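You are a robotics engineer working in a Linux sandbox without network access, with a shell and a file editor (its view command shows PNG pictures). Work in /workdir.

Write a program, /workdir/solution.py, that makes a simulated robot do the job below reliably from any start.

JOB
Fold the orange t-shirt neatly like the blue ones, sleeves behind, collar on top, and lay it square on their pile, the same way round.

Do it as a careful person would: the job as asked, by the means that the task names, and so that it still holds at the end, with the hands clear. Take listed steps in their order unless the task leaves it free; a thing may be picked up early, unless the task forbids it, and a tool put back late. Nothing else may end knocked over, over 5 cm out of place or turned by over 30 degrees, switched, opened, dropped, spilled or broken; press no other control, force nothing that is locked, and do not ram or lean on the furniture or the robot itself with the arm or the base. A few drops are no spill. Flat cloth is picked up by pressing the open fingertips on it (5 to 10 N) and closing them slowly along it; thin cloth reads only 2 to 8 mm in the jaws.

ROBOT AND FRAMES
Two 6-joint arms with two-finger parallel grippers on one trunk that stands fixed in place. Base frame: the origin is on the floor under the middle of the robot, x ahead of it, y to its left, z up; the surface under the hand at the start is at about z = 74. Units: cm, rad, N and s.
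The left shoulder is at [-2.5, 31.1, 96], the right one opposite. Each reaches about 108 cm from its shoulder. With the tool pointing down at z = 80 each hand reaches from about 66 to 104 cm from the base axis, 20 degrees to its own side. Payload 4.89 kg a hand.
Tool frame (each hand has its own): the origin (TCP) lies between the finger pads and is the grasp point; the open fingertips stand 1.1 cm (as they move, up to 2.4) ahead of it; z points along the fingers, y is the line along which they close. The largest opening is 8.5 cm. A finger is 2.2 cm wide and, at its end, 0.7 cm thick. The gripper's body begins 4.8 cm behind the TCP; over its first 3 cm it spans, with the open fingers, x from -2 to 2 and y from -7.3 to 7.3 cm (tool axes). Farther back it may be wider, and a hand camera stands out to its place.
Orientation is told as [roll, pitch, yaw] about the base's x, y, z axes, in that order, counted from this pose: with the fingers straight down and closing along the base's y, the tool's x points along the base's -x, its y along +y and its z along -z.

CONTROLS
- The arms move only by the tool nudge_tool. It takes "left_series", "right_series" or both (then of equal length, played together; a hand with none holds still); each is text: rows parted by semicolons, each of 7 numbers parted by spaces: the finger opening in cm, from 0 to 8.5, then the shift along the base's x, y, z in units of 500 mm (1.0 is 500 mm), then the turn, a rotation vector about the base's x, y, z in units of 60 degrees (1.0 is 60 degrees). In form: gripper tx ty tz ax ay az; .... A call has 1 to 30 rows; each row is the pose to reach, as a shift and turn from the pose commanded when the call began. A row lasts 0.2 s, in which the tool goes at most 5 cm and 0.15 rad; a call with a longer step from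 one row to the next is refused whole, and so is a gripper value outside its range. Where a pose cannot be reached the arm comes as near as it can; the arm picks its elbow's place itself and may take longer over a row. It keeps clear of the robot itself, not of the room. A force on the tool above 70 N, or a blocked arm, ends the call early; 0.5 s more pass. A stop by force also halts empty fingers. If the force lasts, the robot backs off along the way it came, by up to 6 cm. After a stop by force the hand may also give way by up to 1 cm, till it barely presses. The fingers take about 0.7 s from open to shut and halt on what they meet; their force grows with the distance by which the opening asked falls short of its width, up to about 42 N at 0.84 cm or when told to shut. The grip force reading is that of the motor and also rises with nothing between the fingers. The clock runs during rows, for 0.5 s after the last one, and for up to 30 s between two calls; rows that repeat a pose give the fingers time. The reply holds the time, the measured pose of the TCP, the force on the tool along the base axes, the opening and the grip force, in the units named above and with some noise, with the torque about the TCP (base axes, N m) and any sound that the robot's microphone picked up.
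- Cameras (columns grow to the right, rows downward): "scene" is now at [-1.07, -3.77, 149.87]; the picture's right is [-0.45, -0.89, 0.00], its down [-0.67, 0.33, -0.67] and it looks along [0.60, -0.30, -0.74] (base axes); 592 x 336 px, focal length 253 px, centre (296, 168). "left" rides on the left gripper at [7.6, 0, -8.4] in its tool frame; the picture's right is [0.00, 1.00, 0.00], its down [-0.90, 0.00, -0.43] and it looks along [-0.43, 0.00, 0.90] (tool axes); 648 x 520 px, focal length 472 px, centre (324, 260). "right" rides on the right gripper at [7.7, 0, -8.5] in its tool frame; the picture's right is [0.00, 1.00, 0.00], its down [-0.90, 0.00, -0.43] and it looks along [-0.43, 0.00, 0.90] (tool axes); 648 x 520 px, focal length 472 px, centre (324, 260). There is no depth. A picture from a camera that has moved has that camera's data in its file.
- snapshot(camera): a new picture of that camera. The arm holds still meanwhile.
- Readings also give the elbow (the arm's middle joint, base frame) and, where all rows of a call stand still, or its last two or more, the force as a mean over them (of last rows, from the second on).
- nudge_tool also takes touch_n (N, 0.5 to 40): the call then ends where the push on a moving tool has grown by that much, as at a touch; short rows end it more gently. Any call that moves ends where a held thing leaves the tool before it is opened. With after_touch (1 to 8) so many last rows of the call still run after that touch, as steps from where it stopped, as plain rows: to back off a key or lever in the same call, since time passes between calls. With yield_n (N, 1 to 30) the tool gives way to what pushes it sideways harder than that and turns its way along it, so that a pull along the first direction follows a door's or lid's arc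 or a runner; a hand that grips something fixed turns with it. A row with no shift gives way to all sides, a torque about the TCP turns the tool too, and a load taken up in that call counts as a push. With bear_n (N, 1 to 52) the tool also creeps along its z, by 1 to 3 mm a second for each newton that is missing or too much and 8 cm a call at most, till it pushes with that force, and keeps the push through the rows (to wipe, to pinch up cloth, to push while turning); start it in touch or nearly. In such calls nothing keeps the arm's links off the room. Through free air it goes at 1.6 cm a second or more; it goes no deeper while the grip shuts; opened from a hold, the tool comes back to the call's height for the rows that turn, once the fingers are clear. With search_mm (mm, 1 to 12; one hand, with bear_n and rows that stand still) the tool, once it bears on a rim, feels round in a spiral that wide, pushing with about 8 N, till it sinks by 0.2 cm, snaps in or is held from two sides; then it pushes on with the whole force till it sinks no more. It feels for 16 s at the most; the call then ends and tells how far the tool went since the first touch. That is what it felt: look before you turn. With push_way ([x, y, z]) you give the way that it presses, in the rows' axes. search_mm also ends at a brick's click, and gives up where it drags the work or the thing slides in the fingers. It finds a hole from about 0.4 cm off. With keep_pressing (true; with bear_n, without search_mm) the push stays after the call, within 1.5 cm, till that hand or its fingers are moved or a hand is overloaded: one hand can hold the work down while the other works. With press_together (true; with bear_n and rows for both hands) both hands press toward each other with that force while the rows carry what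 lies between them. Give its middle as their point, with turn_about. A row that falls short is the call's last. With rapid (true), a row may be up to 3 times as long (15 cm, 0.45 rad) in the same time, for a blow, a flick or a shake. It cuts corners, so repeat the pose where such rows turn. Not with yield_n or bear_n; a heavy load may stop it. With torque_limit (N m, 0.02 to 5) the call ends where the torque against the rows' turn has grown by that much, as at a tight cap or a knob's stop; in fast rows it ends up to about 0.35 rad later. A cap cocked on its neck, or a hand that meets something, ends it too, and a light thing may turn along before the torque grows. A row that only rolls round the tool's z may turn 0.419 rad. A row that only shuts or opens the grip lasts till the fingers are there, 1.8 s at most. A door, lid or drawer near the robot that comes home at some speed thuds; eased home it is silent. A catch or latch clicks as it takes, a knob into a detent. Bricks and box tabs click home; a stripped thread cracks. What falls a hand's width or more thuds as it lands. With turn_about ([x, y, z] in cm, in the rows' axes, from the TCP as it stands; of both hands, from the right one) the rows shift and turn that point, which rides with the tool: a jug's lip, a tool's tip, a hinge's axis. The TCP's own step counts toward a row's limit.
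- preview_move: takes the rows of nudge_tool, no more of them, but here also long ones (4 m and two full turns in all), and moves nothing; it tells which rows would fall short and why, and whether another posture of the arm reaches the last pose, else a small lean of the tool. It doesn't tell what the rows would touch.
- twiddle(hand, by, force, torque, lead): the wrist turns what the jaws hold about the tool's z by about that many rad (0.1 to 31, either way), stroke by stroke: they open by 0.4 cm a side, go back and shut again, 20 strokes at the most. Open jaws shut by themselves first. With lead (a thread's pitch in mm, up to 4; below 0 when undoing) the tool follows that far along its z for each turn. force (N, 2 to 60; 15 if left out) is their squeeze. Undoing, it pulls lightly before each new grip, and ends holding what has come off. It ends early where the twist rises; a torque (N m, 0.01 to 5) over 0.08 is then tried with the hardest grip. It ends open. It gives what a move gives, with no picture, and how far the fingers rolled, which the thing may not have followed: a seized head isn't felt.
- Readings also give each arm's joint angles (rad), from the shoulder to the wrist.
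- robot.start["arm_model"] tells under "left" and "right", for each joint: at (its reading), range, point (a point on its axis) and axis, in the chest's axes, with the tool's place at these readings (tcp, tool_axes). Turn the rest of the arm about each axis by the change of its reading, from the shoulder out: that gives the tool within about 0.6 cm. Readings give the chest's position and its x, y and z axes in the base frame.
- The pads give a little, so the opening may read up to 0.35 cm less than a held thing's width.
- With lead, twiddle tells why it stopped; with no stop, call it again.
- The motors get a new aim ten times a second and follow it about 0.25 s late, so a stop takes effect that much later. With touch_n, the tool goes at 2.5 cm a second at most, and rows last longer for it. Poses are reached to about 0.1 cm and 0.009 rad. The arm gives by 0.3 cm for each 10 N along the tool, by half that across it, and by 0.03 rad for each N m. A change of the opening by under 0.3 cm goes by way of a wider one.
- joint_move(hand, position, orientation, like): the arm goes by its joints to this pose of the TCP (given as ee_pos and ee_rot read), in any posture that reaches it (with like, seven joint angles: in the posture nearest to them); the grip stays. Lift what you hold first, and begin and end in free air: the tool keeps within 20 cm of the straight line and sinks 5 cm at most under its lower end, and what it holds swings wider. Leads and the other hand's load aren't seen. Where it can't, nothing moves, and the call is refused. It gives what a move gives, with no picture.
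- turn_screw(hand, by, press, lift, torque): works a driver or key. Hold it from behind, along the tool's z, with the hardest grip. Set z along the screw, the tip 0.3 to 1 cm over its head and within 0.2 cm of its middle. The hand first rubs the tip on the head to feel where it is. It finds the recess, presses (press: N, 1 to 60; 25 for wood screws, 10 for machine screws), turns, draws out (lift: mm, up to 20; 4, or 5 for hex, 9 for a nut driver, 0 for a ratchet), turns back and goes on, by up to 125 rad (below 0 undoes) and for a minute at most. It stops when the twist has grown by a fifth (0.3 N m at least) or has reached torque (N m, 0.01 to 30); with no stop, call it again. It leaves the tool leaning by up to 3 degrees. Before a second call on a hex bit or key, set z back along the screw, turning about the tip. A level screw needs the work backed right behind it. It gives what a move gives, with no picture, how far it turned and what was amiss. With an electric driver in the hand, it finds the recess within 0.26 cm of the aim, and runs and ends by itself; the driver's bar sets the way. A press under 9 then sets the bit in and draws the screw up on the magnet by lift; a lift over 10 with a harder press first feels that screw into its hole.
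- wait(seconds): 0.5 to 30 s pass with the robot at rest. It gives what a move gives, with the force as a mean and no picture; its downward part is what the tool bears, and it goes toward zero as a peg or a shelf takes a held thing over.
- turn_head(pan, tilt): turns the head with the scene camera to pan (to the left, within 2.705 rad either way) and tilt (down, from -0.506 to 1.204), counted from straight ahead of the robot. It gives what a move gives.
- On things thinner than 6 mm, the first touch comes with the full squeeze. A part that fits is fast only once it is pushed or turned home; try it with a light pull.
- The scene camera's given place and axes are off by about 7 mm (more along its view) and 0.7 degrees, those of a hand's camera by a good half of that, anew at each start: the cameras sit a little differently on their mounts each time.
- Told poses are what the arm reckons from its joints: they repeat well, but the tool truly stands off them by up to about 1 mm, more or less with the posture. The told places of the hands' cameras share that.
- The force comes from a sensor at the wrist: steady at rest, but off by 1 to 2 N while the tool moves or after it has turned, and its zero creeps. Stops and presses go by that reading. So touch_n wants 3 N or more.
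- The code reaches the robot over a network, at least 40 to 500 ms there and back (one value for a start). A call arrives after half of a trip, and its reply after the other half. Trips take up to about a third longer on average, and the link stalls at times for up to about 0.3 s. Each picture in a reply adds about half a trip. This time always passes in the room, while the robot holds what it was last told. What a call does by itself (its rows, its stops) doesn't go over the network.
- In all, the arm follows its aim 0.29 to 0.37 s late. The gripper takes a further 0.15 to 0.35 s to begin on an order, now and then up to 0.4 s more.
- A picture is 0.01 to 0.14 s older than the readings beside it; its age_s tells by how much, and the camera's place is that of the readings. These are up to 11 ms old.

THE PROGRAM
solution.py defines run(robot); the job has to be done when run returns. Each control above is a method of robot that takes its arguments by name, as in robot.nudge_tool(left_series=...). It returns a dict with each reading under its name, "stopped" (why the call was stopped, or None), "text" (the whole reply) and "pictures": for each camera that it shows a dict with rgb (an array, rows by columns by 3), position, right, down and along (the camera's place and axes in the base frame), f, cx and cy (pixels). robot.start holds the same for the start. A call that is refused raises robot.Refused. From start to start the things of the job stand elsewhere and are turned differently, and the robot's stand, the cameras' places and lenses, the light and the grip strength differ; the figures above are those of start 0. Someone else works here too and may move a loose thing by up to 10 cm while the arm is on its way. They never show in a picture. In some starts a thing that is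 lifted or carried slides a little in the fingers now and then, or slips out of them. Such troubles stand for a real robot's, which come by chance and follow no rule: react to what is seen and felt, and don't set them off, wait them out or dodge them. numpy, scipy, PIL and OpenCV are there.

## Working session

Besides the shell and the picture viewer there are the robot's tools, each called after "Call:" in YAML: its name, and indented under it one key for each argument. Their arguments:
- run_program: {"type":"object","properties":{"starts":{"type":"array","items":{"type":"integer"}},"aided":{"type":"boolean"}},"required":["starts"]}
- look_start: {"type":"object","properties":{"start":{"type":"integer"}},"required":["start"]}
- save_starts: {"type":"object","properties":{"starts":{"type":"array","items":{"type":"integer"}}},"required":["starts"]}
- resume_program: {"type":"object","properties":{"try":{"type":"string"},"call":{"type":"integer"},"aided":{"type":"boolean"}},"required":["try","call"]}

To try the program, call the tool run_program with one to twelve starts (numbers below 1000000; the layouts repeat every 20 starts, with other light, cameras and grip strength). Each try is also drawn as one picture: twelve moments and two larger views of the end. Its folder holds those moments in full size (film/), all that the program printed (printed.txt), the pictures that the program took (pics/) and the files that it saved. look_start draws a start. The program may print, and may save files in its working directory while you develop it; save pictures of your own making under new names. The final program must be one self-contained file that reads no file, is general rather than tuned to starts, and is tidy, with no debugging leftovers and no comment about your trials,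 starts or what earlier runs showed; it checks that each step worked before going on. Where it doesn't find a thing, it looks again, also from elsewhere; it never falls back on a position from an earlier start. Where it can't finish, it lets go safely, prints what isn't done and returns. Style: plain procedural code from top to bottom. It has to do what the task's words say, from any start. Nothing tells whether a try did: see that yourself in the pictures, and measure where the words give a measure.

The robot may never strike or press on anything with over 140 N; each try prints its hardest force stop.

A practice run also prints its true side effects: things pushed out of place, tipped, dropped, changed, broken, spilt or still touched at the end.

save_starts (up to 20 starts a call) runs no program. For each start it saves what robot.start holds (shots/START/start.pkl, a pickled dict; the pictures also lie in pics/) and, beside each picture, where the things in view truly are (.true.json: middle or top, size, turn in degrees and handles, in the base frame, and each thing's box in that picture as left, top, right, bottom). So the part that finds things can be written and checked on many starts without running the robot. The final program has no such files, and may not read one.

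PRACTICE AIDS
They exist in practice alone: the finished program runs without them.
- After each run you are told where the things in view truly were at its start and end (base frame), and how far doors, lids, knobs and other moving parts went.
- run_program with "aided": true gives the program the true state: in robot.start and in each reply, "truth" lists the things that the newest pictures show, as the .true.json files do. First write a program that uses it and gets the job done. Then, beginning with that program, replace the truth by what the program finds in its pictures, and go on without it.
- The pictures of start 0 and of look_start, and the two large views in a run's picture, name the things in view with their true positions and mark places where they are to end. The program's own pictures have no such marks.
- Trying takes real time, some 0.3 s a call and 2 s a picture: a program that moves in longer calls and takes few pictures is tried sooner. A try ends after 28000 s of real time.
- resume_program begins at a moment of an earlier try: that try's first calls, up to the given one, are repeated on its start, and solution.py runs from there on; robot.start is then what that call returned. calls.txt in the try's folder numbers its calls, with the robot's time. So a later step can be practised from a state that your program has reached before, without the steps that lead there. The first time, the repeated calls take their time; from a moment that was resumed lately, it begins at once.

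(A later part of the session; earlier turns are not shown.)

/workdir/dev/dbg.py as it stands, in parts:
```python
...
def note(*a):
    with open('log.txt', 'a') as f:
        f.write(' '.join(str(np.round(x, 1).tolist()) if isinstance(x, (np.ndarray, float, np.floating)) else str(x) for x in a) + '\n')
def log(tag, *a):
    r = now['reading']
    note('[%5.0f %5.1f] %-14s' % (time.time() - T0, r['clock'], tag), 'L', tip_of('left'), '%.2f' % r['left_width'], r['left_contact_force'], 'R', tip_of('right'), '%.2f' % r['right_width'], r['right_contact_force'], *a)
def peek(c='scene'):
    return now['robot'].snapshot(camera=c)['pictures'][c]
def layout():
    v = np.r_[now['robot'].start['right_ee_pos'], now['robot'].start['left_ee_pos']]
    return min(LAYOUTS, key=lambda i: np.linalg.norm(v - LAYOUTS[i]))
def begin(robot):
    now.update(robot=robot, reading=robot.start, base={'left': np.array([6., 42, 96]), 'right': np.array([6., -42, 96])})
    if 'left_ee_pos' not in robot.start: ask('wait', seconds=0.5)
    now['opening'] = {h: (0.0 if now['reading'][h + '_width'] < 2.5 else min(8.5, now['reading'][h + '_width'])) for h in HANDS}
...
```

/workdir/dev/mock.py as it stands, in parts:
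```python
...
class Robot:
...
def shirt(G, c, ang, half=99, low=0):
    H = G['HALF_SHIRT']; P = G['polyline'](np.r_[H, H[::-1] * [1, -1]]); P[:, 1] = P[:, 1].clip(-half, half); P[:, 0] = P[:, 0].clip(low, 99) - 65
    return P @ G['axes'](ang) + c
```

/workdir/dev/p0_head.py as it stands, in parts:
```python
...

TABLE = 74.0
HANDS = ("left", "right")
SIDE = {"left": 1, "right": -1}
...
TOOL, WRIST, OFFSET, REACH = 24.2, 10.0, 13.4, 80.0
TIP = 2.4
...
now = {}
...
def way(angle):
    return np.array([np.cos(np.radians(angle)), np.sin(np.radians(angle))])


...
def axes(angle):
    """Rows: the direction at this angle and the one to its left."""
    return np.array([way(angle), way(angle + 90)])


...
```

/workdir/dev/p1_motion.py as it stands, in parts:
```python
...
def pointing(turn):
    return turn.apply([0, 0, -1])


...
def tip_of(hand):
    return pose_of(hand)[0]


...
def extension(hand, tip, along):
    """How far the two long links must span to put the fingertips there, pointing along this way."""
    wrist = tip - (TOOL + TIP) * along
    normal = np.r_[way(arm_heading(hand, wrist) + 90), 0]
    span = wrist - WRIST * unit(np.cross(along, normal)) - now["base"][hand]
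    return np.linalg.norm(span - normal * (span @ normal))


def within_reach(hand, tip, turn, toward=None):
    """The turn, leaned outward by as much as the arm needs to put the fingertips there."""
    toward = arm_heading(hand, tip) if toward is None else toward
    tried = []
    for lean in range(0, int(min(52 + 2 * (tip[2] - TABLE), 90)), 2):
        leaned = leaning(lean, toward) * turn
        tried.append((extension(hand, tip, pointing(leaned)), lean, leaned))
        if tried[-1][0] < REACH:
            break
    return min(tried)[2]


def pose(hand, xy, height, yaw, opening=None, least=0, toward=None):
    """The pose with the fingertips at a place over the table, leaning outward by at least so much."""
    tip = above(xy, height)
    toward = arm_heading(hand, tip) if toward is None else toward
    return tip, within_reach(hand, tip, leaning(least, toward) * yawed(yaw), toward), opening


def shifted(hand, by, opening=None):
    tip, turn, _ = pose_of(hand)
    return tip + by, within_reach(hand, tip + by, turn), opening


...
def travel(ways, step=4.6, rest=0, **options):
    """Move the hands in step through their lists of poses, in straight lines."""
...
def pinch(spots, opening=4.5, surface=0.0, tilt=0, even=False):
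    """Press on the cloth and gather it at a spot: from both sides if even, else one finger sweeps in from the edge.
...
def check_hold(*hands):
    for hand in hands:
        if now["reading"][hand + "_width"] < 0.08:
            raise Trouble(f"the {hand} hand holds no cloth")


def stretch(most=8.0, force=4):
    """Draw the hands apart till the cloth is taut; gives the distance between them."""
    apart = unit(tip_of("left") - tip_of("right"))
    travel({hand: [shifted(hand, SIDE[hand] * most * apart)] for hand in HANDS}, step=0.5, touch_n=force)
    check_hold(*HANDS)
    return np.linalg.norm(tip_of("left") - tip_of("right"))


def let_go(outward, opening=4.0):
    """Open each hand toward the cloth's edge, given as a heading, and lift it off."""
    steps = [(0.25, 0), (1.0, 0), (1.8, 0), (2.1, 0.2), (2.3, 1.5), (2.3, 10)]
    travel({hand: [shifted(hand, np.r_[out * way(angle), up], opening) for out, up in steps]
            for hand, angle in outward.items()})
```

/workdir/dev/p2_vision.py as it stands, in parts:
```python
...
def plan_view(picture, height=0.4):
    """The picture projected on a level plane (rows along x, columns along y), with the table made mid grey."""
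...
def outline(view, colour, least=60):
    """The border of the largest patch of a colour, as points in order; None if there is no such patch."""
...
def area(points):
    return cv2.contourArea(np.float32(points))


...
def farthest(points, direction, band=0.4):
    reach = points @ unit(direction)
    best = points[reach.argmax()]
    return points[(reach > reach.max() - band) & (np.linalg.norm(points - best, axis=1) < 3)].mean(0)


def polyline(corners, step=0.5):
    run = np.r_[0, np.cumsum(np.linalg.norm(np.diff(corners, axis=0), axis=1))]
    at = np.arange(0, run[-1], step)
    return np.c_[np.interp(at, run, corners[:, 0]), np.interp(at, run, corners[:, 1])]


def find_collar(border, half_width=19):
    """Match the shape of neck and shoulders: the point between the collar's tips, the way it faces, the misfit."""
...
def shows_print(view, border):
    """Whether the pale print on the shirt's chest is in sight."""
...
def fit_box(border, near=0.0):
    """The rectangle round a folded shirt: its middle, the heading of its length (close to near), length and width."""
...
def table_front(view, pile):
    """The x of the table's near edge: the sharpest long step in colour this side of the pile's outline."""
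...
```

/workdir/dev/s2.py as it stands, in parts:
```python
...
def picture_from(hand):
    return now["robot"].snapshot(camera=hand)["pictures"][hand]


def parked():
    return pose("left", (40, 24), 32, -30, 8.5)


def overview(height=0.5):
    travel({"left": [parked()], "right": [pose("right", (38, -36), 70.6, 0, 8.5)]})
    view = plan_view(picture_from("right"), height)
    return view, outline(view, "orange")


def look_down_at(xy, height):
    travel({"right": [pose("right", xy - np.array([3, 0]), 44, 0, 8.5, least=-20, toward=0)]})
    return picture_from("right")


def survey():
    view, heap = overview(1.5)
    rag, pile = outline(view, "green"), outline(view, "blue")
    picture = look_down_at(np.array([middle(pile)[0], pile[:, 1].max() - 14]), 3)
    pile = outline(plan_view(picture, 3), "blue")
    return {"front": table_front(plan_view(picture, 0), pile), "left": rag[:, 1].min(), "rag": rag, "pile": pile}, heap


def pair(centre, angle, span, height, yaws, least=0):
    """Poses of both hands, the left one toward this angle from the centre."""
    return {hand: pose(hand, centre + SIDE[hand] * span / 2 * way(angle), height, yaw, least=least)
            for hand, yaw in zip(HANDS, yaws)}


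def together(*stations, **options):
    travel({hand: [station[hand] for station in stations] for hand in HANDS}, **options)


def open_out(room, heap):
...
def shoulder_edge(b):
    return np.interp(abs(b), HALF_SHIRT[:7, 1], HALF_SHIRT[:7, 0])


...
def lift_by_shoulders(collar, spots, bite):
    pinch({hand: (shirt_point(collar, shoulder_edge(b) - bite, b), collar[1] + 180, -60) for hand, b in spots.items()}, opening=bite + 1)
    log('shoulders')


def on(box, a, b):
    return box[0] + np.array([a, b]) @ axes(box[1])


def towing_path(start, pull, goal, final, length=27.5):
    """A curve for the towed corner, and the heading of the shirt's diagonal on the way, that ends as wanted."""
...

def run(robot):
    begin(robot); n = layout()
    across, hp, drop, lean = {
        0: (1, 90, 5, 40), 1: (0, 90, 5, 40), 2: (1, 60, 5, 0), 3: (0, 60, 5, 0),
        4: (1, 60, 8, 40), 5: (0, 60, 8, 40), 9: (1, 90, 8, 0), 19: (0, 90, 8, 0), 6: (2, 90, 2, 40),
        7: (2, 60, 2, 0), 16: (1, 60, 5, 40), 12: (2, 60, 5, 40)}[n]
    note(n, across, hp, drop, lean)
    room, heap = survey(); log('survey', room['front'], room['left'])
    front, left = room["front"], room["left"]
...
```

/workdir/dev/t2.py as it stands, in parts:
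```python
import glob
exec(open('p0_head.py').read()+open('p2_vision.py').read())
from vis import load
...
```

```bash
cd /workdir/dev; python3 - <<'E'
s=open('s2.py').read()
s=s[:s.index('def run(robot)')]
s+='''def strip_place(room):
    """Where the long strip is to lie, slanting as far as the left arm allows: its collar and the way that faces."""
    for angle in range(58, 91, 2):
        u, v = axes(angle)
        x = max(room["front"] + 2, 33) + 65 * u[0] - 14 * v[0]
        edge = polyline(np.array([(-40, 14), (-4, 14), (0, 8), (0, -8)])) @ axes(angle) + [x, 0]
        y = max(y for y in range(-40, 20) if cKDTree(room["rag"]).query(edge + [0, y])[0].min() > 2.5 and y < room["left"] + 5)
        if np.linalg.norm(np.array([x, y]) - 7 * u - 14 * v - now["base"]["left"][:2]) < 106:
            break
    return np.array([x, y]), angle


def make_strip(room, collar, hem_across, bite):
    front, left = room["front"], room["left"]
    B = 13.2
    hang = shoulder_edge(B) - bite
    lift_by_shoulders(collar, {"left": -B, "right": 20}, bite)
    x, y = max(front + 3, 37), left - 13
    def both(x, h, least=0):
        return {"left": pose("left", (x, y), h, -95, least=least), "right": pose("right", (x, y - 32.5), h - 2, -90, least=least)}
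    together({h: shifted(h, [3, 3, 15]) for h in HANDS}, both(x + 8, 55), both(x, 63), rest=4); log('hanging')
    check_hold(*HANDS)
    together(both(x + 25, 41, 25), both(x + 46, 23, 30), step=3.5); log('semi')
    travel({"right": [shifted("right", [1, 0, 0.5], 8.5), shifted("right", [2, 0, 1]), shifted("right", [2.5, 0, 2]), shifted("right", [0, 0, 5]), pose("right", (x + 3, y - 17), 42, 0)]})
    border = outline(plan_view(picture_from("right")), "orange")
    near = border[border[:, 0] < border[:, 0].min() + 14]
    corners = farthest(near, (-1, 1)), farthest(near, (-1, -1)); log('hem', *corners)
    p = np.array([0, np.clip(y, corners[0][1] - 10.3, corners[0][1] - 6)])
    p[0] = near[abs(near[:, 1] - p[1]) < 1, 0].min()
    if hem_across:
        pinch({"right": (p + [2.2, 0], 90, 0)}, opening=4.5, even=True)
    else:
        pinch({"right": (p + [bite, 0], 0, -90)}, opening=bite + 1)
    log('hem pinch', p)
    turn = 90 if hem_across else 0
    span = hang - 6
    top, angle = strip_place(room); note('place', top, angle)
    first = {"left": shifted("left", [0, 0, 1]), "right": pose("right", (x, y - 5), 24, turn - 90)}
    second = pair(np.array([x + 18, left - 28]), 35, span - 2, 42, (-55, turn - 55))
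    end = on((top, angle), -65 + (hang + 2.5) / 2, 13.2)
    def at(s, height):
        return pair(end + s * way(angle + 90), angle, span, height, (angle - 90, turn + angle - 90))
    together(first, second, at(2.5, 53))
    span = stretch(4, 3) - 1.0; log('span', span)
    together(at(-24, 30.5), at(-27.5, 26.3), step=2.5); log('reverse')
    together(at(-11, 15.5), at(0, 2.5), step=2.5); log('z laid')
    steps = [(0.25, 0), (1.0, -0.5), (2, -1), (4, -1), (5, 0), (5, 10)]
    travel({"left": [shifted("left", np.r_[out * way(angle), up], 4) for out, up in steps]})
    travel({"right": [shifted("right", np.r_[-out * way(angle), up], 4) for out, up in [(0.2, 0), (0.4, 0), (0.6, 0), (1.5, 0.2), (3, 2), (3, 10)]]})
    return angle


def tuck(room, box, border, along, back, H):
    angle = box[1]
    u, v = axes(angle)
    local = (border - box[0]) @ axes(angle).T
    a = box[2] / 2 - 36.0
    sides = {h: SIDE[h] * (SIDE[h] * local[abs(local[:, 0] - a) < 1.5, 1]).max() for h in HANDS}
    if along:
        inset, yaw = 2.3, angle - 90
        pinch({h: (on(box, a, sides[h] - SIDE[h] * inset), angle, yaw) for h in HANDS}, opening=6, surface=0.4, even=True)
    else:
        inset, yaw = 3.2, angle
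        pinch({h: (on(box, a, sides[h] - SIDE[h] * inset), angle - SIDE[h] * 90, yaw) for h in HANDS}, opening=4.7, surface=0.4, tilt=8)
    log('fold pinch')
    centre, span = on(box, a, (sides["left"] + sides["right"]) / 2), sides["left"] - sides["right"] - 2 * inset
    def at(s, h):
        return pair(centre - s * u, angle + 90, span, h, (yaw, yaw))
    if back is None:
        together(at(0, 38), step=3.5); peek()
        end = np.array([62, room["left"] - 36])
        def at(s, h):
            return pair(end - s * way(40), 130, span, h, (yaw + 40 - angle,) * 2, least=0)
        together(at(-30, 35), at(-14, 19), at(7, 2.5), step=3); log('tucked')
        angle = 40
    else:
        hem = -back + 29.5 - H + 4
        together(at(-back / 2 + 4, H - 2), at(-back, H), step=3); log('back'); peek()
        together(at(hem + 18, min(H, 18)), step=3); log('over'); peek()
        together(at(hem + 27, 10), at(hem + 32, 2.5), step=3); log('tucked')
    if along:
        travel({h: [shifted(h, np.r_[-out * way(angle), up], 4.5) for out, up in [(0.2, 0), (0.5, 0), (1, 0), (1.5, 0.2), (2, 2), (2, 10)]] for h in HANDS})
    else:
        let_go({h: angle + SIDE[h] * 90 for h in HANDS})
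    return (tip_of("left") + tip_of("right"))[:2] / 2 + 19 * way(angle), angle


def tow(room, box, border, height):
    goal = fit_box(room["pile"]); note('goal', *goal)
    pull = box[1] - 142
    corner = farthest(border, way(box[1] - 135))
    spot = corner - 5 * way(pull)
    pinch({"right": (spot, pull + 180, pull + 90)}, opening=7, surface=0.7, tilt=12); log('corner')
    target = on(goal, -goal[2] / 2, -goal[3] / 2) - 4.5 * way(goal[1] - 142)
    path, pulls = towing_path(spot, pull, target, goal[1] - 142); note('path', path[::10], np.array(pulls[::-10]))
    poses = [pose("right", p, height if np.linalg.norm(p - target) > 1 else 6, a + 90) for i, (p, a) in enumerate(zip(path[::-3][::-1], pulls[::-3][::-1]))]
    travel({"left": [pose("left", (62, -10), 50, -75, 8.5, least=25, toward=-90)]})
    for part in (poses[:-14], poses[-14:-9], poses[-9:-4], poses[-4:]):
        travel({"right": part}, step=3.5); peek('left'); log('towing')
    let_go({"right": goal[1] - 142}, 5)
    border = outline(plan_view(look_down_at(goal[0], 5), 5), "orange")
    log('end', *fit_box(border))


def trial(n):
    hem_across, bite, along, back, H, height = {
        0: (1, 3, 1, 35, 20, 8), 1: (0, 3, 1, 30, 16, 8), 2: (1, 2.6, 0, 35, 20, 11), 3: (1, 3, 1, 25, 24, 11),
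        4: (0, 2.6, 0, 25, 24, 8), 8: (1, 3, 1, None, 0, 8), 9: (1, 3, 1, 35, 23, 8), 19: (0, 3, 1, 30, 20, 14), 10: (1, 2.6, 0, None, 0, 11),
        7: (1, 2.6, 1, 35, 14, 11), 16: (0, 3, 1, None, 0, 14), 12: (1, 3, 0, 32, 17, 8)}[n]
    note(n, hem_across, bite, along, back, H, height)
    room, heap = survey(); log('survey', room['front'], room['left'])
    open_out(room, heap)
    view, border = overview()
    collar = find_collar(border); log('collar', *collar, area(border), shows_print(view, border))
    if collar[2] > 0.55:
        return
    angle = make_strip(room, collar, hem_across, bite)
    view, border = overview(1.0)
    box = fit_box(border, angle); log('strip', *box)
    if box[3] > 36 or box[2] < 55: return
    centre, angle = tuck(room, box, border, along, back, H)
    travel({"left": [parked()]})
    border = outline(plan_view(look_down_at(centre, 1.5), 1.5), "orange")
    box = fit_box(border, angle); log('package', *box)
    if box[2] > 46 or box[3] > 40: return
    tow(room, box, border, height)


def run(robot):
    begin(robot)
    try:
        trial(layout())
    except Exception as e:
        import traceback
        note(traceback.format_exc()[-900:]); log('trouble'); peek()
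'''
s=s.replace('''    return {hand: pose(hand, centre + SIDE[hand] * span / 2 * way(angle), height, yaw, least=least)''','''    return {hand: pose(hand, centre + SIDE[hand] * span / 2 * way(angle), height, yaw, least=least)''')
s=s.replace('''    return {"front": table_front(plan_view(picture, 0), pile),''','''    now["shelf"] = table_front(plan_view(picture, 0), pile) + 57
    return {"front": table_front(plan_view(picture, 0), pile),''')
open('s3.py','w').write(s)
m=open('p1_motion.py').read()
m=m.replace('''    """The turn, leaned outward by as much as the arm needs to put the fingertips there."""''','''    """The turn, leaned outward by as much as the arm needs to put the fingertips there and to miss the shelf."""''')
m=m.replace('''        tried.append((extension(hand, tip, pointing(leaned)), lean, leaned))
''','''        wrist = tip - (TOOL + TIP) * pointing(leaned)
        at_shelf = max(0, min(wrist[0] + 13 - now["shelf"], wrist[2] + 13 - SHELF))
        tried.append((extension(hand, tip, pointing(leaned)) + 100 * at_shelf, lean, leaned))
''')
open('p1_motion.py','w').write(m)
h=open('p0_head.py').read().replace('TABLE = 74.0','TABLE, SHELF = 74.0, 134.0'); open('p0_head.py','w').write(h)
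d=open('dbg.py').read().replace("now.update(robot=robot,","now.update(robot=robot, shelf=200,"); open('dbg.py','w').write(d)
E
cat p0_head.py p1_motion.py p2_vision.py dbg.py s3.py > ../solution.py
cat > m1.py <<'E'
from mock import *
import os,glob
for n in (0,9,19,4,16,2):
    G={}; exec(open('../solution.py').read(),G); G['note']=lambda *a: print(*[np.round(x,1).tolist() if isinstance(x,(np.ndarray,float)) else x for x in a if not isinstance(x,list)])
    G['peek']=lambda *a:None
    r=sorted(glob.glob('../runs/010_start%d/pics/*right.png'%n))
    pics=[r[1],r[2],'../runs/005_start1/pics/008_left.png',shirt(G,(58,-48),-140),shirt(G,(105,-30),2)]
    sp=G['strip_place']
    def place(room):
        c,a=sp(room); pics.extend([shirt(G,c,a,14),shirt(G,c-12*G['way'](a),a,14,29),shirt(G,(70,-85),0,14,29)]); return c,a
    G['strip_place']=place
    G['run'](Robot(n,pics,G))
E
python3 m1.py | grep -v -e pinch -e towing -e trail -e diagonal -e '] laid' -e collar
```

```text
0 1 3 1 35 20 8
[    0   6.4] survey         L [40.0, 24.0, 106.0] 8.50 R [51.6, -88.0, 118.0] 8.50 31.4 -4.4
[    1  55.4] shoulders      L [54.5, -33.5, 74.6] 0.50 R [78.4, -56.8, 74.6] 0.50
[    1  60.8] hanging        L [37.0, -17.4, 137.0] 0.50 R [37.0, -49.9, 135.0] 0.50
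[    1  65.2] semi           L [83.0, -17.4, 97.0] 0.50 R [83.0, -49.9, 95.0] 0.50
[    1  69.2] hem            L [83.0, -17.4, 97.0] 0.50 R [40.0, -34.4, 116.0] 8.50 [39.6, -9.0] [41.1, -55.5]
place [78.0, -11.0] 60
[    1  82.2] span           L [61.2, -8.8, 127.0] 0.50 R [33.2, -57.3, 127.0] 0.50 55.1
[    1  86.4] reverse        L [86.9, -24.2, 100.3] 0.50 R [59.4, -71.9, 100.3] 0.50
[    1  90.2] z laid         L [63.1, -10.4, 76.5] 0.50 R [35.6, -58.1, 76.5] 0.50
[    1  98.4] strip          L [40.0, 24.0, 106.0] 8.50 R [38.0, -36.0, 144.6] 8.50 [61.7, -39.3] 60.0 64.9 27.9
[    1 110.8] back           L [67.2, -6.1, 94.0] 0.50 R [87.6, -17.9, 94.0] 0.50
[    1 113.8] over           L [51.5, -33.4, 92.0] 0.50 R [71.9, -45.2, 92.0] 0.50
[    1 116.4] tucked         L [44.5, -45.5, 76.5] 0.50 R [64.9, -57.3, 76.5] 0.50
[    1 125.4] package        L [40.0, 24.0, 106.0] 8.50 R [60.2, -36.7, 118.0] 8.50 [63.0, -37.1] 60.0 35.9 27.9
goal [52.7, -90.4] 9.2 35.0 27.1
[    1 132.6] corner         L [40.0, 24.0, 106.0] 8.50 R [65.4, -54.3, 75.3] 0.50
path [[65.4, -54.4], [66.7, -64.3], [67.4, -74.3], [68.1, -84.3], [67.0, -94.0], [59.3, -100.0], [49.5, -101.9]] [-133.1, -118.7, -101.3, -87.0, -84.0, -83.2, -82.0]
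[    1 148.4] end            L [62.0, -10.0, 124.0] 8.50 R [49.7, -90.4, 118.0] 8.50 [52.0, -84.7] 0.0 35.6 27.8
9 1 3 1 35 23 8
[    0   6.4] survey         L [40.0, 24.0, 106.0] 8.50 R [53.7, -94.6, 118.0] 8.50 34.0 -12.4
[    0  56.0] shoulders      L [54.5, -33.5, 74.6] 0.50 R [78.4, -56.8, 74.6] 0.50
[    0  61.4] hanging        L [37.0, -25.4, 137.0] 0.50 R [37.0, -57.9, 135.0] 0.50
[    0  65.8] semi           L [83.0, -25.4, 97.0] 0.50 R [83.0, -57.9, 95.0] 0.50
[    1  69.8] hem            L [83.0, -25.4, 97.0] 0.50 R [40.0, -42.4, 116.0] 8.50 [39.6, -9.0] [41.1, -55.5]
place [73.3, -18.0] 68
[    1  83.2] span           L [56.4, -17.9, 127.0] 0.50 R [35.3, -70.3, 127.0] 0.50 55.5
[    1  87.4] reverse        L [84.1, -29.6, 100.3] 0.50 R [63.3, -81.1, 100.3] 0.50
[    1  91.2] z laid         L [58.6, -19.3, 76.5] 0.50 R [37.8, -70.8, 76.5] 0.50
[    1  99.8] strip          L [40.0, 24.0, 106.0] 8.50 R [38.0, -36.0, 144.6] 8.50 [61.1, -48.2] 68.0 64.9 27.9
[    1 112.6] back           L [62.0, -14.6, 97.0] 0.50 R [83.8, -23.5, 97.0] 0.50
[    1 115.4] over           L [51.3, -41.1, 92.0] 0.50 R [73.1, -49.9, 92.0] 0.50
[    1 118.0] tucked         L [46.1, -54.1, 76.5] 0.50 R [67.9, -62.9, 76.5] 0.50
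[    1 127.2] package        L [40.0, 24.0, 106.0] 8.50 R [60.4, -42.7, 118.0] 8.50 [62.1, -45.9] 68.0 35.9 27.9
goal [53.9, -99.4] -15.5 35.1 27.1
[    1 134.6] corner         L [40.0, 24.0, 106.0] 8.50 R [66.7, -62.5, 75.3] 0.50
path [[66.7, -62.6], [69.8, -72.1], [74.7, -80.8], [79.6, -89.5], [80.7, -99.3], [77.4, -108.6], [68.7, -112.8], [58.7, -111.9], [49.1, -109.2], [39.5, -106.6]] [-157.5, -143.0, -125.0, -105.1, -86.2, -73.8, -67.3, -68.6, -72.7, -74.0]
[    1 152.2] end            L [62.0, -10.0, 124.0] 8.50 R [50.9, -99.4, 118.0] 8.50 [52.0, -84.7] 0.0 35.6 27.8
19 0 3 1 30 20 14
[    0   6.0] survey         L [40.0, 24.0, 106.0] 8.50 R [59.2, -79.2, 118.0] 8.50 39.8 -2.8
[    1  55.2] shoulders      L [54.5, -33.5, 74.6] 0.50 R [78.4, -56.8, 74.6] 0.50
[    1  60.4] hanging        L [42.8, -15.8, 137.0] 0.50 R [42.8, -48.3, 135.0] 0.50
[    1  64.8] semi           L [88.8, -15.8, 97.0] 0.50 R [88.8, -48.3, 95.0] 0.50
[    1  68.8] hem            L [88.8, -15.8, 97.0] 0.50 R [45.8, -32.8, 116.0] 8.50 [39.6, -9.0] [41.1, -55.5]
place [81.0, -8.0] 66
[    1  82.6] span           L [64.1, -7.5, 127.0] 0.50 R [41.3, -58.7, 127.0] 0.50 55.1
[    1  86.8] reverse        L [91.3, -20.2, 100.3] 0.50 R [68.9, -70.5, 100.3] 0.50
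[    1  90.6] z laid         L [66.1, -9.0, 76.5] 0.50 R [43.7, -59.3, 76.5] 0.50
[    1  98.8] strip          L [40.0, 24.0, 106.0] 8.50 R [38.0, -36.0, 144.6] 8.50 [67.8, -37.8] 66.0 64.9 27.9
[    1 111.0] back           L [67.8, -8.9, 94.0] 0.50 R [89.3, -18.5, 94.0] 0.50
[    1 114.0] over           L [55.0, -37.7, 92.0] 0.50 R [76.5, -47.2, 92.0] 0.50
[    1 116.6] tucked         L [49.3, -50.5, 76.5] 0.50 R [70.8, -60.0, 76.5] 0.50
[    1 125.8] package        L [40.0, 24.0, 106.0] 8.50 R [64.0, -39.7, 118.0] 8.50 [68.8, -35.5] 66.2 36.0 27.9
goal [62.5, -80.4] 4.2 36.1 28.0
[    1 133.0] corner         L [40.0, 24.0, 106.0] 8.50 R [72.9, -52.4, 75.3] 0.50
path [[73.0, -52.8], [76.0, -62.3], [82.2, -69.4], [82.9, -79.4], [78.1, -87.8], [68.8, -91.1], [58.8, -91.9], [48.9, -92.7]] [-137.6, -123.1, -105.1, -86.5, -73.4, -67.8, -74.8, -75.8]
[    1 149.4] end            L [62.0, -10.0, 124.0] 8.50 R [59.5, -80.4, 118.0] 8.50 [52.0, -84.7] 0.0 35.6 27.8
4 0 2.6 0 25 24 8
[    0   5.6] survey         L [40.0, 24.0, 106.0] 8.50 R [41.2, -78.4, 118.0] 8.50 21.2 1.2
[    0  54.0] shoulders      L [54.2, -33.8, 74.6] 0.50 R [78.1, -57.1, 74.6] 0.50
[    0  59.4] hanging        L [37.0, -11.8, 137.0] 0.50 R [37.0, -44.3, 135.0] 0.50
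[    0  63.8] semi           L [83.0, -11.8, 97.0] 0.50 R [83.0, -44.3, 95.0] 0.50
[    0  67.8] hem            L [83.0, -11.8, 97.0] 0.50 R [40.0, -28.8, 116.0] 8.50 [39.6, -9.0] [41.1, -55.5]
place [79.3, -4.0] 58
[    1  81.6] span           L [62.8, -0.8, 127.0] 0.50 R [32.9, -48.7, 127.0] 0.50 55.5
[    1  85.8] reverse        L [88.0, -17.1, 100.3] 0.50 R [58.6, -64.2, 100.3] 0.50
[    1  89.6] z laid         L [64.6, -2.6, 76.5] 0.50 R [35.3, -49.6, 76.5] 0.50
[    1  97.8] strip          L [40.0, 24.0, 106.0] 8.50 R [38.0, -36.0, 144.6] 8.50 [62.0, -31.7] 58.0 64.9 27.9
[    1 110.0] back           L [64.2, -7.8, 98.0] 0.50 R [82.6, -19.3, 98.0] 0.50
[    1 112.8] over           L [49.6, -31.1, 92.0] 0.50 R [68.1, -42.6, 92.0] 0.50
[    1 115.4] tucked         L [42.2, -43.0, 76.5] 0.50 R [60.6, -54.5, 76.5] 0.50
[    1 124.0] package        L [40.0, 24.0, 106.0] 8.50 R [58.5, -32.6, 118.0] 8.50 [63.4, -29.6] 58.1 35.9 27.9
goal [42.6, -81.2] 10.4 35.5 27.4
[    1 131.2] corner         L [40.0, 24.0, 106.0] 8.50 R [65.2, -46.7, 75.3] 0.50
path [[65.2, -47.0], [65.0, -56.8], [57.3, -62.9], [50.8, -70.1], [50.1, -80.0], [47.5, -89.3], [38.4, -93.0]] [-131.4, -116.9, -104.1, -106.4, -109.7, -98.4, -84.6]
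[    1 147.0] end            L [62.0, -10.0, 124.0] 8.50 R [39.6, -81.2, 118.0] 8.50 [52.0, -84.7] 0.0 35.6 27.8
16 0 3 1 None 0 14
[    0   6.2] survey         L [40.0, 24.0, 106.0] 8.50 R [44.0, -82.6, 118.0] 8.50 25.6 1.6
[    0  55.2] shoulders      L [54.5, -33.5, 74.6] 0.50 R [78.4, -56.8, 74.6] 0.50
[    0  60.6] hanging        L [37.0, -11.4, 137.0] 0.50 R [37.0, -43.9, 135.0] 0.50
[    0  65.0] semi           L [83.0, -11.4, 97.0] 0.50 R [83.0, -43.9, 95.0] 0.50
[    1  69.0] hem            L [83.0, -11.4, 97.0] 0.50 R [40.0, -28.4, 116.0] 8.50 [39.6, -9.0] [41.1, -55.5]
place [79.3, -5.0] 58
[    1  82.8] span           L [62.6, -2.2, 127.0] 0.50 R [32.9, -49.7, 127.0] 0.50 55.1
[    1  87.0] reverse        L [87.8, -18.5, 100.3] 0.50 R [58.6, -65.2, 100.3] 0.50
[    1  90.8] z laid         L [64.4, -3.9, 76.5] 0.50 R [35.3, -50.6, 76.5] 0.50
[    1  99.0] strip          L [40.0, 24.0, 106.0] 8.50 R [38.0, -36.0, 144.6] 8.50 [62.0, -32.7] 58.0 64.9 27.9
[    1 117.2] tucked         L [49.1, -29.9, 76.5] 0.50 R [64.2, -47.9, 76.5] 0.50
[    1 125.4] package        L [40.0, 24.0, 106.0] 8.50 R [66.7, -28.0, 118.0] 8.50 [63.4, -30.6] 58.1 35.9 27.9
goal [46.1, -84.7] -6.6 36.4 28.1
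[    1 132.8] corner         L [40.0, 24.0, 106.0] 8.50 R [65.2, -47.7, 75.3] 0.50
path [[65.3, -48.7], [66.2, -58.6], [66.0, -68.6], [64.8, -78.5], [62.8, -88.3], [56.0, -95.2], [46.2, -96.0], [36.2, -94.9]] [-148.3, -133.7, -115.8, -99.0, -91.6, -88.2, -85.3, -83.9]
[    1 149.6] end            L [62.0, -10.0, 124.0] 8.50 R [43.1, -84.7, 118.0] 8.50 [52.0, -84.7] 0.0 35.6 27.8
2 1 2.6 0 35 20 11
[    0   6.4] survey         L [40.0, 24.0, 106.0] 8.50 R [55.2, -82.6, 118.0] 8.50 35.2 -2.6
[    0  55.4] shoulders      L [54.2, -33.8, 74.6] 0.50 R [78.1, -57.1, 74.6] 0.50
[    0  60.8] hanging        L [38.2, -15.6, 137.0] 0.50 R [38.2, -48.1, 135.0] 0.50
[    0  65.2] semi           L [84.2, -15.6, 97.0] 0.50 R [84.2, -48.1, 95.0] 0.50
[    1  69.2] hem            L [84.2, -15.6, 97.0] 0.50 R [41.2, -32.6, 116.0] 8.50 [39.6, -9.0] [41.1, -55.5]
place [81.8, -9.0] 60
[    1  82.2] span           L [65.3, -6.2, 127.0] 0.50 R [36.9, -55.5, 127.0] 0.50 55.9
[    1  86.4] reverse        L [91.0, -21.6, 100.3] 0.50 R [63.1, -70.1, 100.3] 0.50
[    1  90.2] z laid         L [67.2, -7.9, 76.5] 0.50 R [39.3, -56.3, 76.5] 0.50
[    1  98.4] strip          L [40.0, 24.0, 106.0] 8.50 R [38.0, -36.0, 144.6] 8.50 [65.5, -37.3] 60.0 64.9 27.9
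[    1 111.0] back           L [71.8, -4.6, 94.0] 0.50 R [90.7, -15.5, 94.0] 0.50
[    1 114.0] over           L [56.1, -31.9, 92.0] 0.50 R [74.9, -42.7, 92.0] 0.50
[    1 116.6] tucked         L [49.1, -44.0, 76.5] 0.50 R [67.9, -54.9, 76.5] 0.50
[    1 125.4] package        L [40.0, 24.0, 106.0] 8.50 R [65.0, -33.0, 118.0] 8.50 [66.8, -35.1] 60.0 35.9 27.9
goal [57.2, -84.8] -4.1 35.1 27.1
[    1 132.8] corner         L [40.0, 24.0, 106.0] 8.50 R [69.2, -52.1, 75.3] 0.50
path [[69.2, -52.3], [71.1, -62.1], [77.2, -70.0], [79.7, -79.4], [78.0, -89.2], [70.3, -95.1], [60.4, -95.9], [50.4, -95.1]] [-145.8, -131.2, -113.2, -94.0, -79.4, -72.5, -74.3, -81.7]
[    1 149.4] end            L [62.0, -10.0, 124.0] 8.50 R [54.2, -84.8, 118.0] 8.50 [52.0, -84.7] 0.0 35.6 27.8
```

Call:
run_program:
  starts: [0,1,2,3,4,7,8,9,10,12,16,19]
  aided: true

```text
start 0: the program ran to its end; ended at 174 s after 59 calls; force stops 0; side effects: none; picture: runs/012_start0/film.png
truly, at the start (base frame, cm): orange t-shirt middle [54.3, -30.1, 78.4], its own corners (two of the hem, then the upper outer ends) [[44.9, -29.7, 74.4], [55.6, -28.4, 74.2], [44.6, -41.8, 75.2], [48.3, -23.3, 74.1]], the middle of its top edge [64.9, -34.8, 74.4], 12% lying open; green rag middle [67.7, 2.6, 76.1], its own corners [[68.2, 8.7, 74.2], [59.5, 5.1, 74.2], [75.1, 4.7, 76.4], [77.9, 3.9, 74.1]], 24% lying open
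truly, at the end (base frame, cm): orange t-shirt middle [54.5, -93.0, 79.1], its own corners (two of the hem, then the upper outer ends) [[64.5, -91.7, 78.7], [63.2, -104.9, 76.6], [60.9, -88.3, 79.0], [63.3, -99.8, 79.2]], the middle of its top edge [73.3, -93.7, 76.1], 27% lying open; folded blue t-shirt middle [52.5, -89.9, 76.9], turned -80.0 degrees

start 1: the program ran to its end; ended at 154 s after 59 calls; force stops 0; side effects: none; picture: runs/012_start1/film.png
truly, at the start (base frame, cm): orange t-shirt middle [49.5, -25.3, 78.4], its own corners (two of the hem, then the upper outer ends) [[40.5, -22.5, 74.4], [51.2, -23.9, 74.2], [37.2, -34.1, 75.2], [45.4, -17.1, 74.1]], the middle of its top edge [58.5, -32.5, 74.4], 12% lying open; folded blue t-shirt middle [51.0, -82.7, 76.9], turned -86.0 degrees; green rag middle [67.7, 7.6, 76.1], its own corners [[68.1, 13.7, 74.2], [59.5, 10.1, 74.2], [75.1, 9.7, 76.4], [77.9, 8.9, 74.1]], 24% lying open; folded blue t-shirt middle [52.6, -81.7, 74.9], turned -88.0 degrees
truly, at the end (base frame, cm): orange t-shirt middle [51.6, -81.2, 79.0], its own corners (two of the hem, then the upper outer ends) [[63.7, -70.1, 74.9], [62.8, -91.1, 79.7], [53.4, -78.5, 78.6], [51.8, -76.7, 80.6]], the middle of its top edge [69.0, -87.3, 75.7], 29% lying open; folded blue t-shirt middle [47.8, -84.6, 76.9], turned -95.0 degrees

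start 2: the program ran to its end; ended at 184 s after 59 calls; force stops 0; side effects: none; picture: runs/012_start2/film.png
truly, at the start (base frame, cm): orange t-shirt middle [59.8, -34.8, 78.4], its own corners (two of the hem, then the upper outer ends) [[50.4, -35.8, 74.5], [60.9, -32.8, 74.2], [52.0, -47.8, 75.2], [52.8, -28.9, 74.1]], the middle of its top edge [71.0, -37.8, 74.4], 12% lying open; folded blue t-shirt middle [58.1, -85.6, 76.9], turned -94.0 degrees; folded blue t-shirt middle [59.8, -85.8, 74.9], turned -96.0 degrees; green rag middle [72.7, 2.6, 76.1], its own corners [[73.2, 8.6, 74.2], [64.5, 5.1, 74.2], [80.2, 4.7, 76.4], [82.9, 3.8, 74.1]], 24% lying open
truly, at the end (base frame, cm): orange t-shirt middle [58.9, -90.8, 79.0], its own corners (two of the hem, then the upper outer ends) [[73.7, -88.3, 79.0], [65.7, -99.7, 78.6], [65.7, -86.9, 79.3], [66.4, -92.8, 79.3]], the middle of its top edge [75.4, -98.9, 74.4], 28% lying open; folded blue t-shirt middle [58.1, -85.6, 76.9], turned -94.0 degrees

start 3: the program ran to its end; ended at 161 s after 59 calls; force stops 0; side effects: none; picture: runs/012_start3/film.png
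truly, at the start (base frame, cm): orange t-shirt middle [52.2, -22.6, 78.4], its own corners (two of the hem, then the upper outer ends) [[42.8, -21.7, 74.4], [53.6, -20.9, 74.2], [42.0, -33.8, 75.2], [46.5, -15.5, 74.1]], the middle of its top edge [62.5, -27.8, 74.4], 12% lying open; green rag middle [62.7, 7.6, 76.1], its own corners [[63.1, 13.7, 74.2], [54.5, 10.1, 74.2], [70.1, 9.7, 76.4], [72.9, 8.9, 74.1]], 24% lying open; folded blue t-shirt middle [48.7, -83.6, 76.9], turned -93.0 degrees; folded blue t-shirt middle [50.4, -83.7, 74.9], turned -96.0 degrees
truly, at the end (base frame, cm): orange t-shirt middle [49.2, -84.7, 79.3], its own corners (two of the hem, then the upper outer ends) [[61.3, -83.5, 79.6], [60.2, -91.8, 79.1], [55.5, -86.6, 78.5], [59.0, -83.4, 79.2]], the middle of its top edge [66.6, -92.2, 77.7], 30% lying open; folded blue t-shirt middle [48.3, -83.8, 76.9], turned -95.0 degrees

start 4: the program ran to its end; ended at 152 s after 59 calls; force stops 0; side effects: none; picture: runs/012_start4/film.png
truly, at the start (base frame, cm): orange t-shirt middle [47.0, -30.1, 78.4], its own corners (two of the hem, then the upper outer ends) [[37.7, -31.8, 74.4], [47.9, -28.1, 74.2], [40.1, -43.7, 75.2], [39.6, -24.8, 74.1]], the middle of its top edge [58.3, -32.3, 74.4], 12% lying open; green rag middle [57.7, 7.6, 76.1], its own corners [[58.1, 13.7, 74.2], [49.5, 10.1, 74.2], [65.1, 9.7, 76.4], [67.9, 8.9, 74.1]], 24% lying open
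truly, at the end (base frame, cm): orange t-shirt middle [45.6, -81.0, 79.1], its own corners (two of the hem, then the upper outer ends) [[49.0, -66.5, 75.2], [55.5, -84.4, 78.9], [51.3, -82.5, 79.0], [52.0, -72.0, 80.0]], the middle of its top edge [64.0, -83.4, 74.4], 32% lying open; folded blue t-shirt middle [40.9, -82.5, 76.9], turned -85.0 degrees

start 7: the program ran to its end; ended at 164 s after 59 calls; force stops 0; side effects: none; picture: runs/012_start7/film.png
truly, at the start (base frame, cm): orange t-shirt middle [60.4, -31.0, 78.4], its own corners (two of the hem, then the upper outer ends) [[51.1, -32.7, 74.4], [61.2, -29.0, 74.2], [53.6, -44.6, 75.2], [53.0, -25.7, 74.1]], the middle of its top edge [71.7, -33.2, 74.4], 12% lying open; folded blue t-shirt middle [52.7, -82.2, 76.9], turned -99.0 degrees; folded blue t-shirt middle [54.3, -82.1, 74.9], turned -102.0 degrees; green rag middle [67.7, 7.6, 76.1], its own corners [[68.1, 13.7, 74.2], [59.5, 10.1, 74.2], [75.1, 9.7, 76.4], [77.9, 8.9, 74.1]], 24% lying open
truly, at the end (base frame, cm): orange t-shirt middle [53.0, -85.5, 79.6], its own corners (two of the hem, then the upper outer ends) [[63.3, -85.5, 80.0], [62.0, -89.3, 78.7], [57.4, -84.6, 79.9], [56.5, -88.1, 81.9]], the middle of its top edge [69.1, -95.9, 74.6], 27% lying open; folded blue t-shirt middle [49.4, -83.3, 76.9], turned -113.0 degrees

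start 8: the program ran to its end; ended at 164 s after 58 calls; force stops 0; side effects: none; picture: runs/012_start8/film.png
truly, at the start (base frame, cm): orange t-shirt middle [48.2, -32.2, 78.4], its own corners (two of the hem, then the upper outer ends) [[38.8, -33.2, 74.4], [49.2, -30.3, 74.2], [40.3, -45.2, 75.2], [41.2, -26.3, 74.1]], the middle of its top edge [59.3, -35.3, 74.4], 12% lying open; green rag middle [57.7, 7.6, 76.1], its own corners [[58.1, 13.7, 74.2], [49.5, 10.1, 74.2], [65.1, 9.7, 76.4], [67.9, 8.9, 74.1]], 24% lying open; folded blue t-shirt middle [41.5, -84.5, 76.9], turned -95.0 degrees
truly, at the end (base frame, cm): orange t-shirt middle [37.7, -81.6, 79.6], its own corners (two of the hem, then the upper outer ends) [[46.7, -72.9, 79.5], [48.5, -93.1, 78.3], [47.0, -86.3, 78.5], [47.9, -73.6, 78.3]], the middle of its top edge [56.3, -76.9, 78.1], 27% lying open; folded blue t-shirt middle [41.5, -84.5, 76.9], turned -95.0 degrees

start 9: the program ran to its end; ended at 31 s after 11 calls; force stops 0; side effects: work tee is still touched; picture: runs/012_start9/film.png
truly, at the start (base frame, cm): orange t-shirt middle [56.2, -40.0, 78.4], its own corners (two of the hem, then the upper outer ends) [[47.0, -38.2, 74.4], [57.8, -38.4, 74.2], [45.0, -50.2, 75.2], [51.3, -32.3, 74.1]], the middle of its top edge [66.0, -46.1, 74.4], 12% lying open; green rag middle [67.7, -7.4, 76.1], its own corners [[68.2, -1.3, 74.2], [59.5, -4.9, 74.2], [75.2, -5.3, 76.4], [77.9, -6.1, 74.1]], 24% lying open
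truly, at the end (base frame, cm): orange t-shirt middle [59.1, -66.4, 102.5], its own corners (two of the hem, then the upper outer ends) [[52.0, -68.2, 92.6], [54.5, -67.2, 112.4], [52.0, -65.0, 120.2], [62.3, -59.5, 74.1]], the middle of its top edge [50.6, -69.2, 99.5], 8% lying open; green rag middle [67.7, -7.4, 76.1], its own corners [[68.2, -1.3, 74.2], [59.5, -4.9, 74.2], [75.2, -5.3, 76.4], [77.9, -6.1, 74.1]], 24% lying open

start 10: the program ran to its end; ended at 154 s after 58 calls; force stops 0; side effects: none; picture: runs/012_start10/film.png
truly, at the start (base frame, cm): orange t-shirt middle [53.4, -35.3, 78.4], its own corners (two of the hem, then the upper outer ends) [[44.0, -34.5, 74.5], [54.8, -33.6, 74.2], [43.3, -46.6, 75.2], [47.6, -28.2, 74.1]], the middle of its top edge [63.8, -40.4, 74.4], 12% lying open; folded blue t-shirt middle [47.0, -80.5, 76.9], turned -100.0 degrees; folded blue t-shirt middle [48.5, -80.4, 74.9], turned -102.0 degrees; green rag middle [62.7, 2.6, 76.1], its own corners [[63.2, 8.7, 74.2], [54.5, 5.1, 74.2], [70.1, 4.7, 76.4], [72.9, 3.9, 74.1]], 24% lying open
truly, at the end (base frame, cm): orange t-shirt middle [46.7, -78.5, 79.0], its own corners (two of the hem, then the upper outer ends) [[61.2, -71.3, 79.1], [60.2, -84.7, 78.1], [56.4, -88.3, 78.0], [54.1, -70.5, 79.3]], the middle of its top edge [66.1, -79.1, 78.1], 33% lying open; folded blue t-shirt middle [47.0, -80.5, 76.9], turned -100.0 degrees

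start 12: the program ran to its end; ended at 125 s after 43 calls; force stops 0; side effects: work tee is still touched; picture: runs/012_start12/film.png
truly, at the start (base frame, cm): orange t-shirt middle [55.7, -36.8, 78.4], its own corners (two of the hem, then the upper outer ends) [[46.3, -35.6, 74.4], [57.1, -35.2, 74.2], [45.1, -47.7, 75.2], [50.3, -29.5, 74.1]], the middle of its top edge [65.8, -42.3, 74.4], 12% lying open; green rag middle [67.7, 2.6, 76.1], its own corners [[68.2, 8.7, 74.2], [59.5, 5.1, 74.2], [75.1, 4.7, 76.4], [77.9, 3.9, 74.1]], 24% lying open
truly, at the end (base frame, cm): orange t-shirt middle [53.8, -45.4, 75.7], its own corners (two of the hem, then the upper outer ends) [[52.2, -40.8, 75.9], [60.5, -51.1, 74.2], [53.0, -39.4, 74.1], [55.6, -37.8, 74.3]], the middle of its top edge [64.9, -26.4, 75.0], 33% lying open; folded blue t-shirt middle [54.8, -88.7, 74.9], turned -89.0 degrees; folded blue t-shirt middle [53.3, -89.6, 76.9], turned -86.0 degrees

start 16: the program ran to its end; ended at 170 s after 57 calls; force stops 0; side effects: none; picture: runs/012_start16/film.png
truly, at the start (base frame, cm): orange t-shirt middle [47.7, -31.2, 78.4], its own corners (two of the hem, then the upper outer ends) [[38.2, -31.6, 74.4], [48.8, -29.3, 74.2], [39.1, -43.7, 75.2], [41.1, -24.9, 74.1]], the middle of its top edge [58.6, -34.9, 74.4], 12% lying open; green rag middle [62.7, 7.6, 76.1], its own corners [[63.1, 13.7, 74.2], [54.5, 10.1, 74.2], [70.1, 9.7, 76.4], [72.9, 8.9, 74.1]], 24% lying open; folded blue t-shirt middle [46.3, -84.4, 76.9], turned -96.0 degrees; folded blue t-shirt middle [47.9, -84.7, 74.9], turned -99.0 degrees
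truly, at the end (base frame, cm): orange t-shirt middle [47.9, -87.2, 78.7], its own corners (two of the hem, then the upper outer ends) [[62.8, -84.8, 78.5], [54.5, -103.0, 75.2], [54.0, -99.7, 78.2], [60.4, -83.8, 79.2]], the middle of its top edge [65.2, -93.4, 75.4], 34% lying open; folded blue t-shirt middle [46.3, -84.4, 76.9], turned -96.0 degrees

start 19: the program ran to its end; ended at 160 s after 59 calls; force stops 0; side effects: none; picture: runs/012_start19/film.png
truly, at the start (base frame, cm): orange t-shirt middle [60.7, -33.5, 78.4], its own corners (two of the hem, then the upper outer ends) [[51.4, -31.8, 74.4], [62.3, -31.9, 74.2], [49.6, -43.8, 75.2], [55.7, -25.9, 74.1]], the middle of its top edge [70.6, -39.5, 74.4], 12% lying open; green rag middle [77.7, 2.6, 76.1], its own corners [[78.2, 8.7, 74.2], [69.5, 5.1, 74.2], [85.1, 4.7, 76.4], [87.9, 3.9, 74.1]], 24% lying open
truly, at the end (base frame, cm): orange t-shirt middle [63.5, -43.6, 75.9], its own corners (two of the hem, then the upper outer ends) [[58.1, -44.8, 74.2], [65.5, -41.1, 74.1], [62.7, -38.2, 77.2], [62.4, -37.6, 78.0]], the middle of its top edge [71.9, -25.9, 75.6], 31% lying open; folded blue t-shirt middle [63.9, -75.1, 76.9], turned -75.0 degrees
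```

```bash
cd /workdir; for n in 0 1 2 3 4 7 8 9 10 12 16 19; do head -1 runs/012_start$n/log.txt; grep -e '\] strip' -e '\] package' -e '\] end' -e Trouble -e Error -e goal runs/012_start$n/log.txt | sed -e 's/ L \[.*R \[[^]]*\] [0-9.]* \[[^]]*\]//'; grep 'fold pinch' runs/012_start$n/log.txt | cut -c14-; done
```

```text
0 1 3 1 35 20 8
[ 1875 113.1] strip          [58.1, -42.7] 58.7 65.3 25.5
[ 2274 144.7] package        [58.1, -41.6] 61.8 36.1 26.6
goal [52.7, -90.4] 9.2 35.0 27.1
[ 2629 173.6] end            [55.0, -93.5] -0.1 34.4 26.3
 fold pinch     L [47.7, -40.3, 74.5] 0.77 [0.9, -0.5, 7.7] R [65.6, -51.1, 74.4] 0.77 [2.8, 1.9, 8.1]
1 0 3 1 30 16 8
[ 1721 103.2] strip          [60.6, -33.7] 58.4 66.8 29.9
[ 2096 131.2] package        [56.3, -39.9] 61.5 35.2 31.5
goal [51.2, -82.7] 3.7 35.6 27.5
[ 2462 153.9] end            [52.4, -82.5] 0.4 35.0 30.5
 fold pinch     L [48.9, -29.6, 74.6] 0.69 [0.7, -1.9, 6.7] R [70.3, -42.7, 74.5] 0.79 [0.3, -0.4, 6.3]
2 1 2.6 0 35 20 11
[ 1922 119.1] strip          [60.8, -38.1] 63.3 67.2 27.3
[ 2273 150.8] package        [62.0, -35.9] 65.0 37.6 29.0
goal [57.2, -84.8] -4.1 35.1 27.1
[ 2701 182.8] end            [58.0, -89.1] -5.4 36.9 25.4
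 fold pinch     L [50.4, -35.4, 74.5] 0.37 [1.6, -2.5, 5.6] R [69.3, -45.0, 74.3] 0.71 [3.1, 0.0, 5.7]
3 1 3 1 25 24 11
[ 1746 105.0] strip          [59.6, -31.7] 56.4 68.5 28.2
[ 2079 132.9] package        [57.2, -34.0] 60.7 35.3 31.4
goal [48.4, -83.0] -4.1 35.6 27.6
[ 2514 160.6] end            [50.0, -84.4] -12.1 36.2 30.2
 fold pinch     L [48.7, -26.6, 74.4] 0.68 [1.9, -1.6, 7.6] R [69.0, -40.0, 74.4] 0.59 [2.3, -0.1, 5.9]
4 0 2.6 0 25 24 8
[ 1825 100.8] strip          [60.1, -31.5] 59.5 66.5 29.4
[ 2128 128.1] package        [58.9, -33.7] 55.7 38.4 32.8
goal [42.6, -81.2] 10.4 35.5 27.4
[ 2441 151.7] end            [45.1, -81.2] 4.7 35.7 31.3
 fold pinch     L [48.9, -28.1, 74.3] 0.60 [0.0, 2.3, 7.2] R [68.7, -39.7, 74.4] 0.60 [0.7, 1.0, 7.5]
7 1 2.6 1 35 14 11
[ 1711 104.0] strip          [60.0, -31.8] 56.5 68.3 28.4
[ 2052 135.1] package        [58.1, -34.6] 57.8 35.3 30.7
goal [52.2, -81.8] -9.6 36.0 27.8
[ 2465 163.1] end            [53.9, -84.9] -26.2 33.8 29.4
 fold pinch     L [49.1, -26.9, 74.2] 0.55 [1.8, -1.1, 7.0] R [69.3, -40.1, 74.4] 0.72 [0.0, 2.2, 6.0]
8 1 3 1 None 0 8
[ 1653 105.9] strip          [55.4, -36.0] 59.4 65.6 27.3
[ 2026 135.8] package        [73.6, -30.5] -23.3 33.0 26.4
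goal [40.9, -84.6] -5.7 35.4 27.4
[ 2450 163.1] end            [38.5, -82.2] 10.4 36.3 28.1
 fold pinch     L [43.9, -32.9, 74.5] 0.76 [1.8, 0.0, 7.1] R [64.1, -44.9, 74.4] 0.76 [0.7, 1.6, 7.5]
9 1 3 1 35 23 8
    raise Trouble(f"the {hand} hand fell short")
<run_path>.Trouble: the left hand fell short
10 1 2.6 0 None 0 11
[ 1803 102.1] strip          [58.7, -39.7] 58.4 65.5 28.0
[ 2144 130.9] package        [73.7, -33.7] -7.1 36.6 34.8
goal [47.2, -80.6] -10.2 35.5 27.5
[ 2465 153.8] end            [48.2, -79.4] -5.8 36.4 34.0
 fold pinch     L [47.8, -36.8, 74.3] 0.36 [0.9, 3.8, 7.8] R [66.1, -47.9, 74.5] 0.29 [1.3, 0.4, 6.6]
12 1 3 0 32 17 8
[ 1809 105.4] strip          [57.1, -40.5] 57.9 66.9 28.2
    raise Trouble(f"the {hand} hand fell short")
<run_path>.Trouble: the left hand fell short
 fold pinch     L [46.9, -37.0, 74.3] 0.64 [-3.8, 2.1, 6.9] R [65.2, -48.4, 74.3] 0.64 [1.5, -0.3, 5.8]
16 0 3 1 None 0 14
[ 1712 109.7] strip          [58.7, -35.1] 56.4 68.0 29.7
[ 2077 139.7] package        [67.9, -30.3] 48.8 37.9 35.4
goal [46.1, -84.7] -6.6 36.4 28.1
[ 2469 169.0] end            [48.5, -87.1] -15.8 36.7 34.9
 fold pinch     L [47.2, -30.0, 74.5] 0.72 [0.6, -0.4, 7.2] R [68.5, -43.9, 74.4] 0.68 [1.3, 0.1, 6.3]
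19 0 3 1 30 20 14
[ 1697 104.2] strip          [64.1, -38.4] 65.7 66.4 29.4
[ 1978 132.1] package        [62.9, -41.4] 67.4 36.8 32.5
goal [62.5, -80.4] 4.2 36.1 28.0
[ 2158 160.2] end            [60.7, -52.4] -3.7 35.6 10.3
 fold pinch     L [51.3, -35.7, 74.2] 0.51 [0.2, -1.3, 8.0] R [75.4, -46.6, 74.3] 0.56 [1.3, -1.6, 6.7]
```

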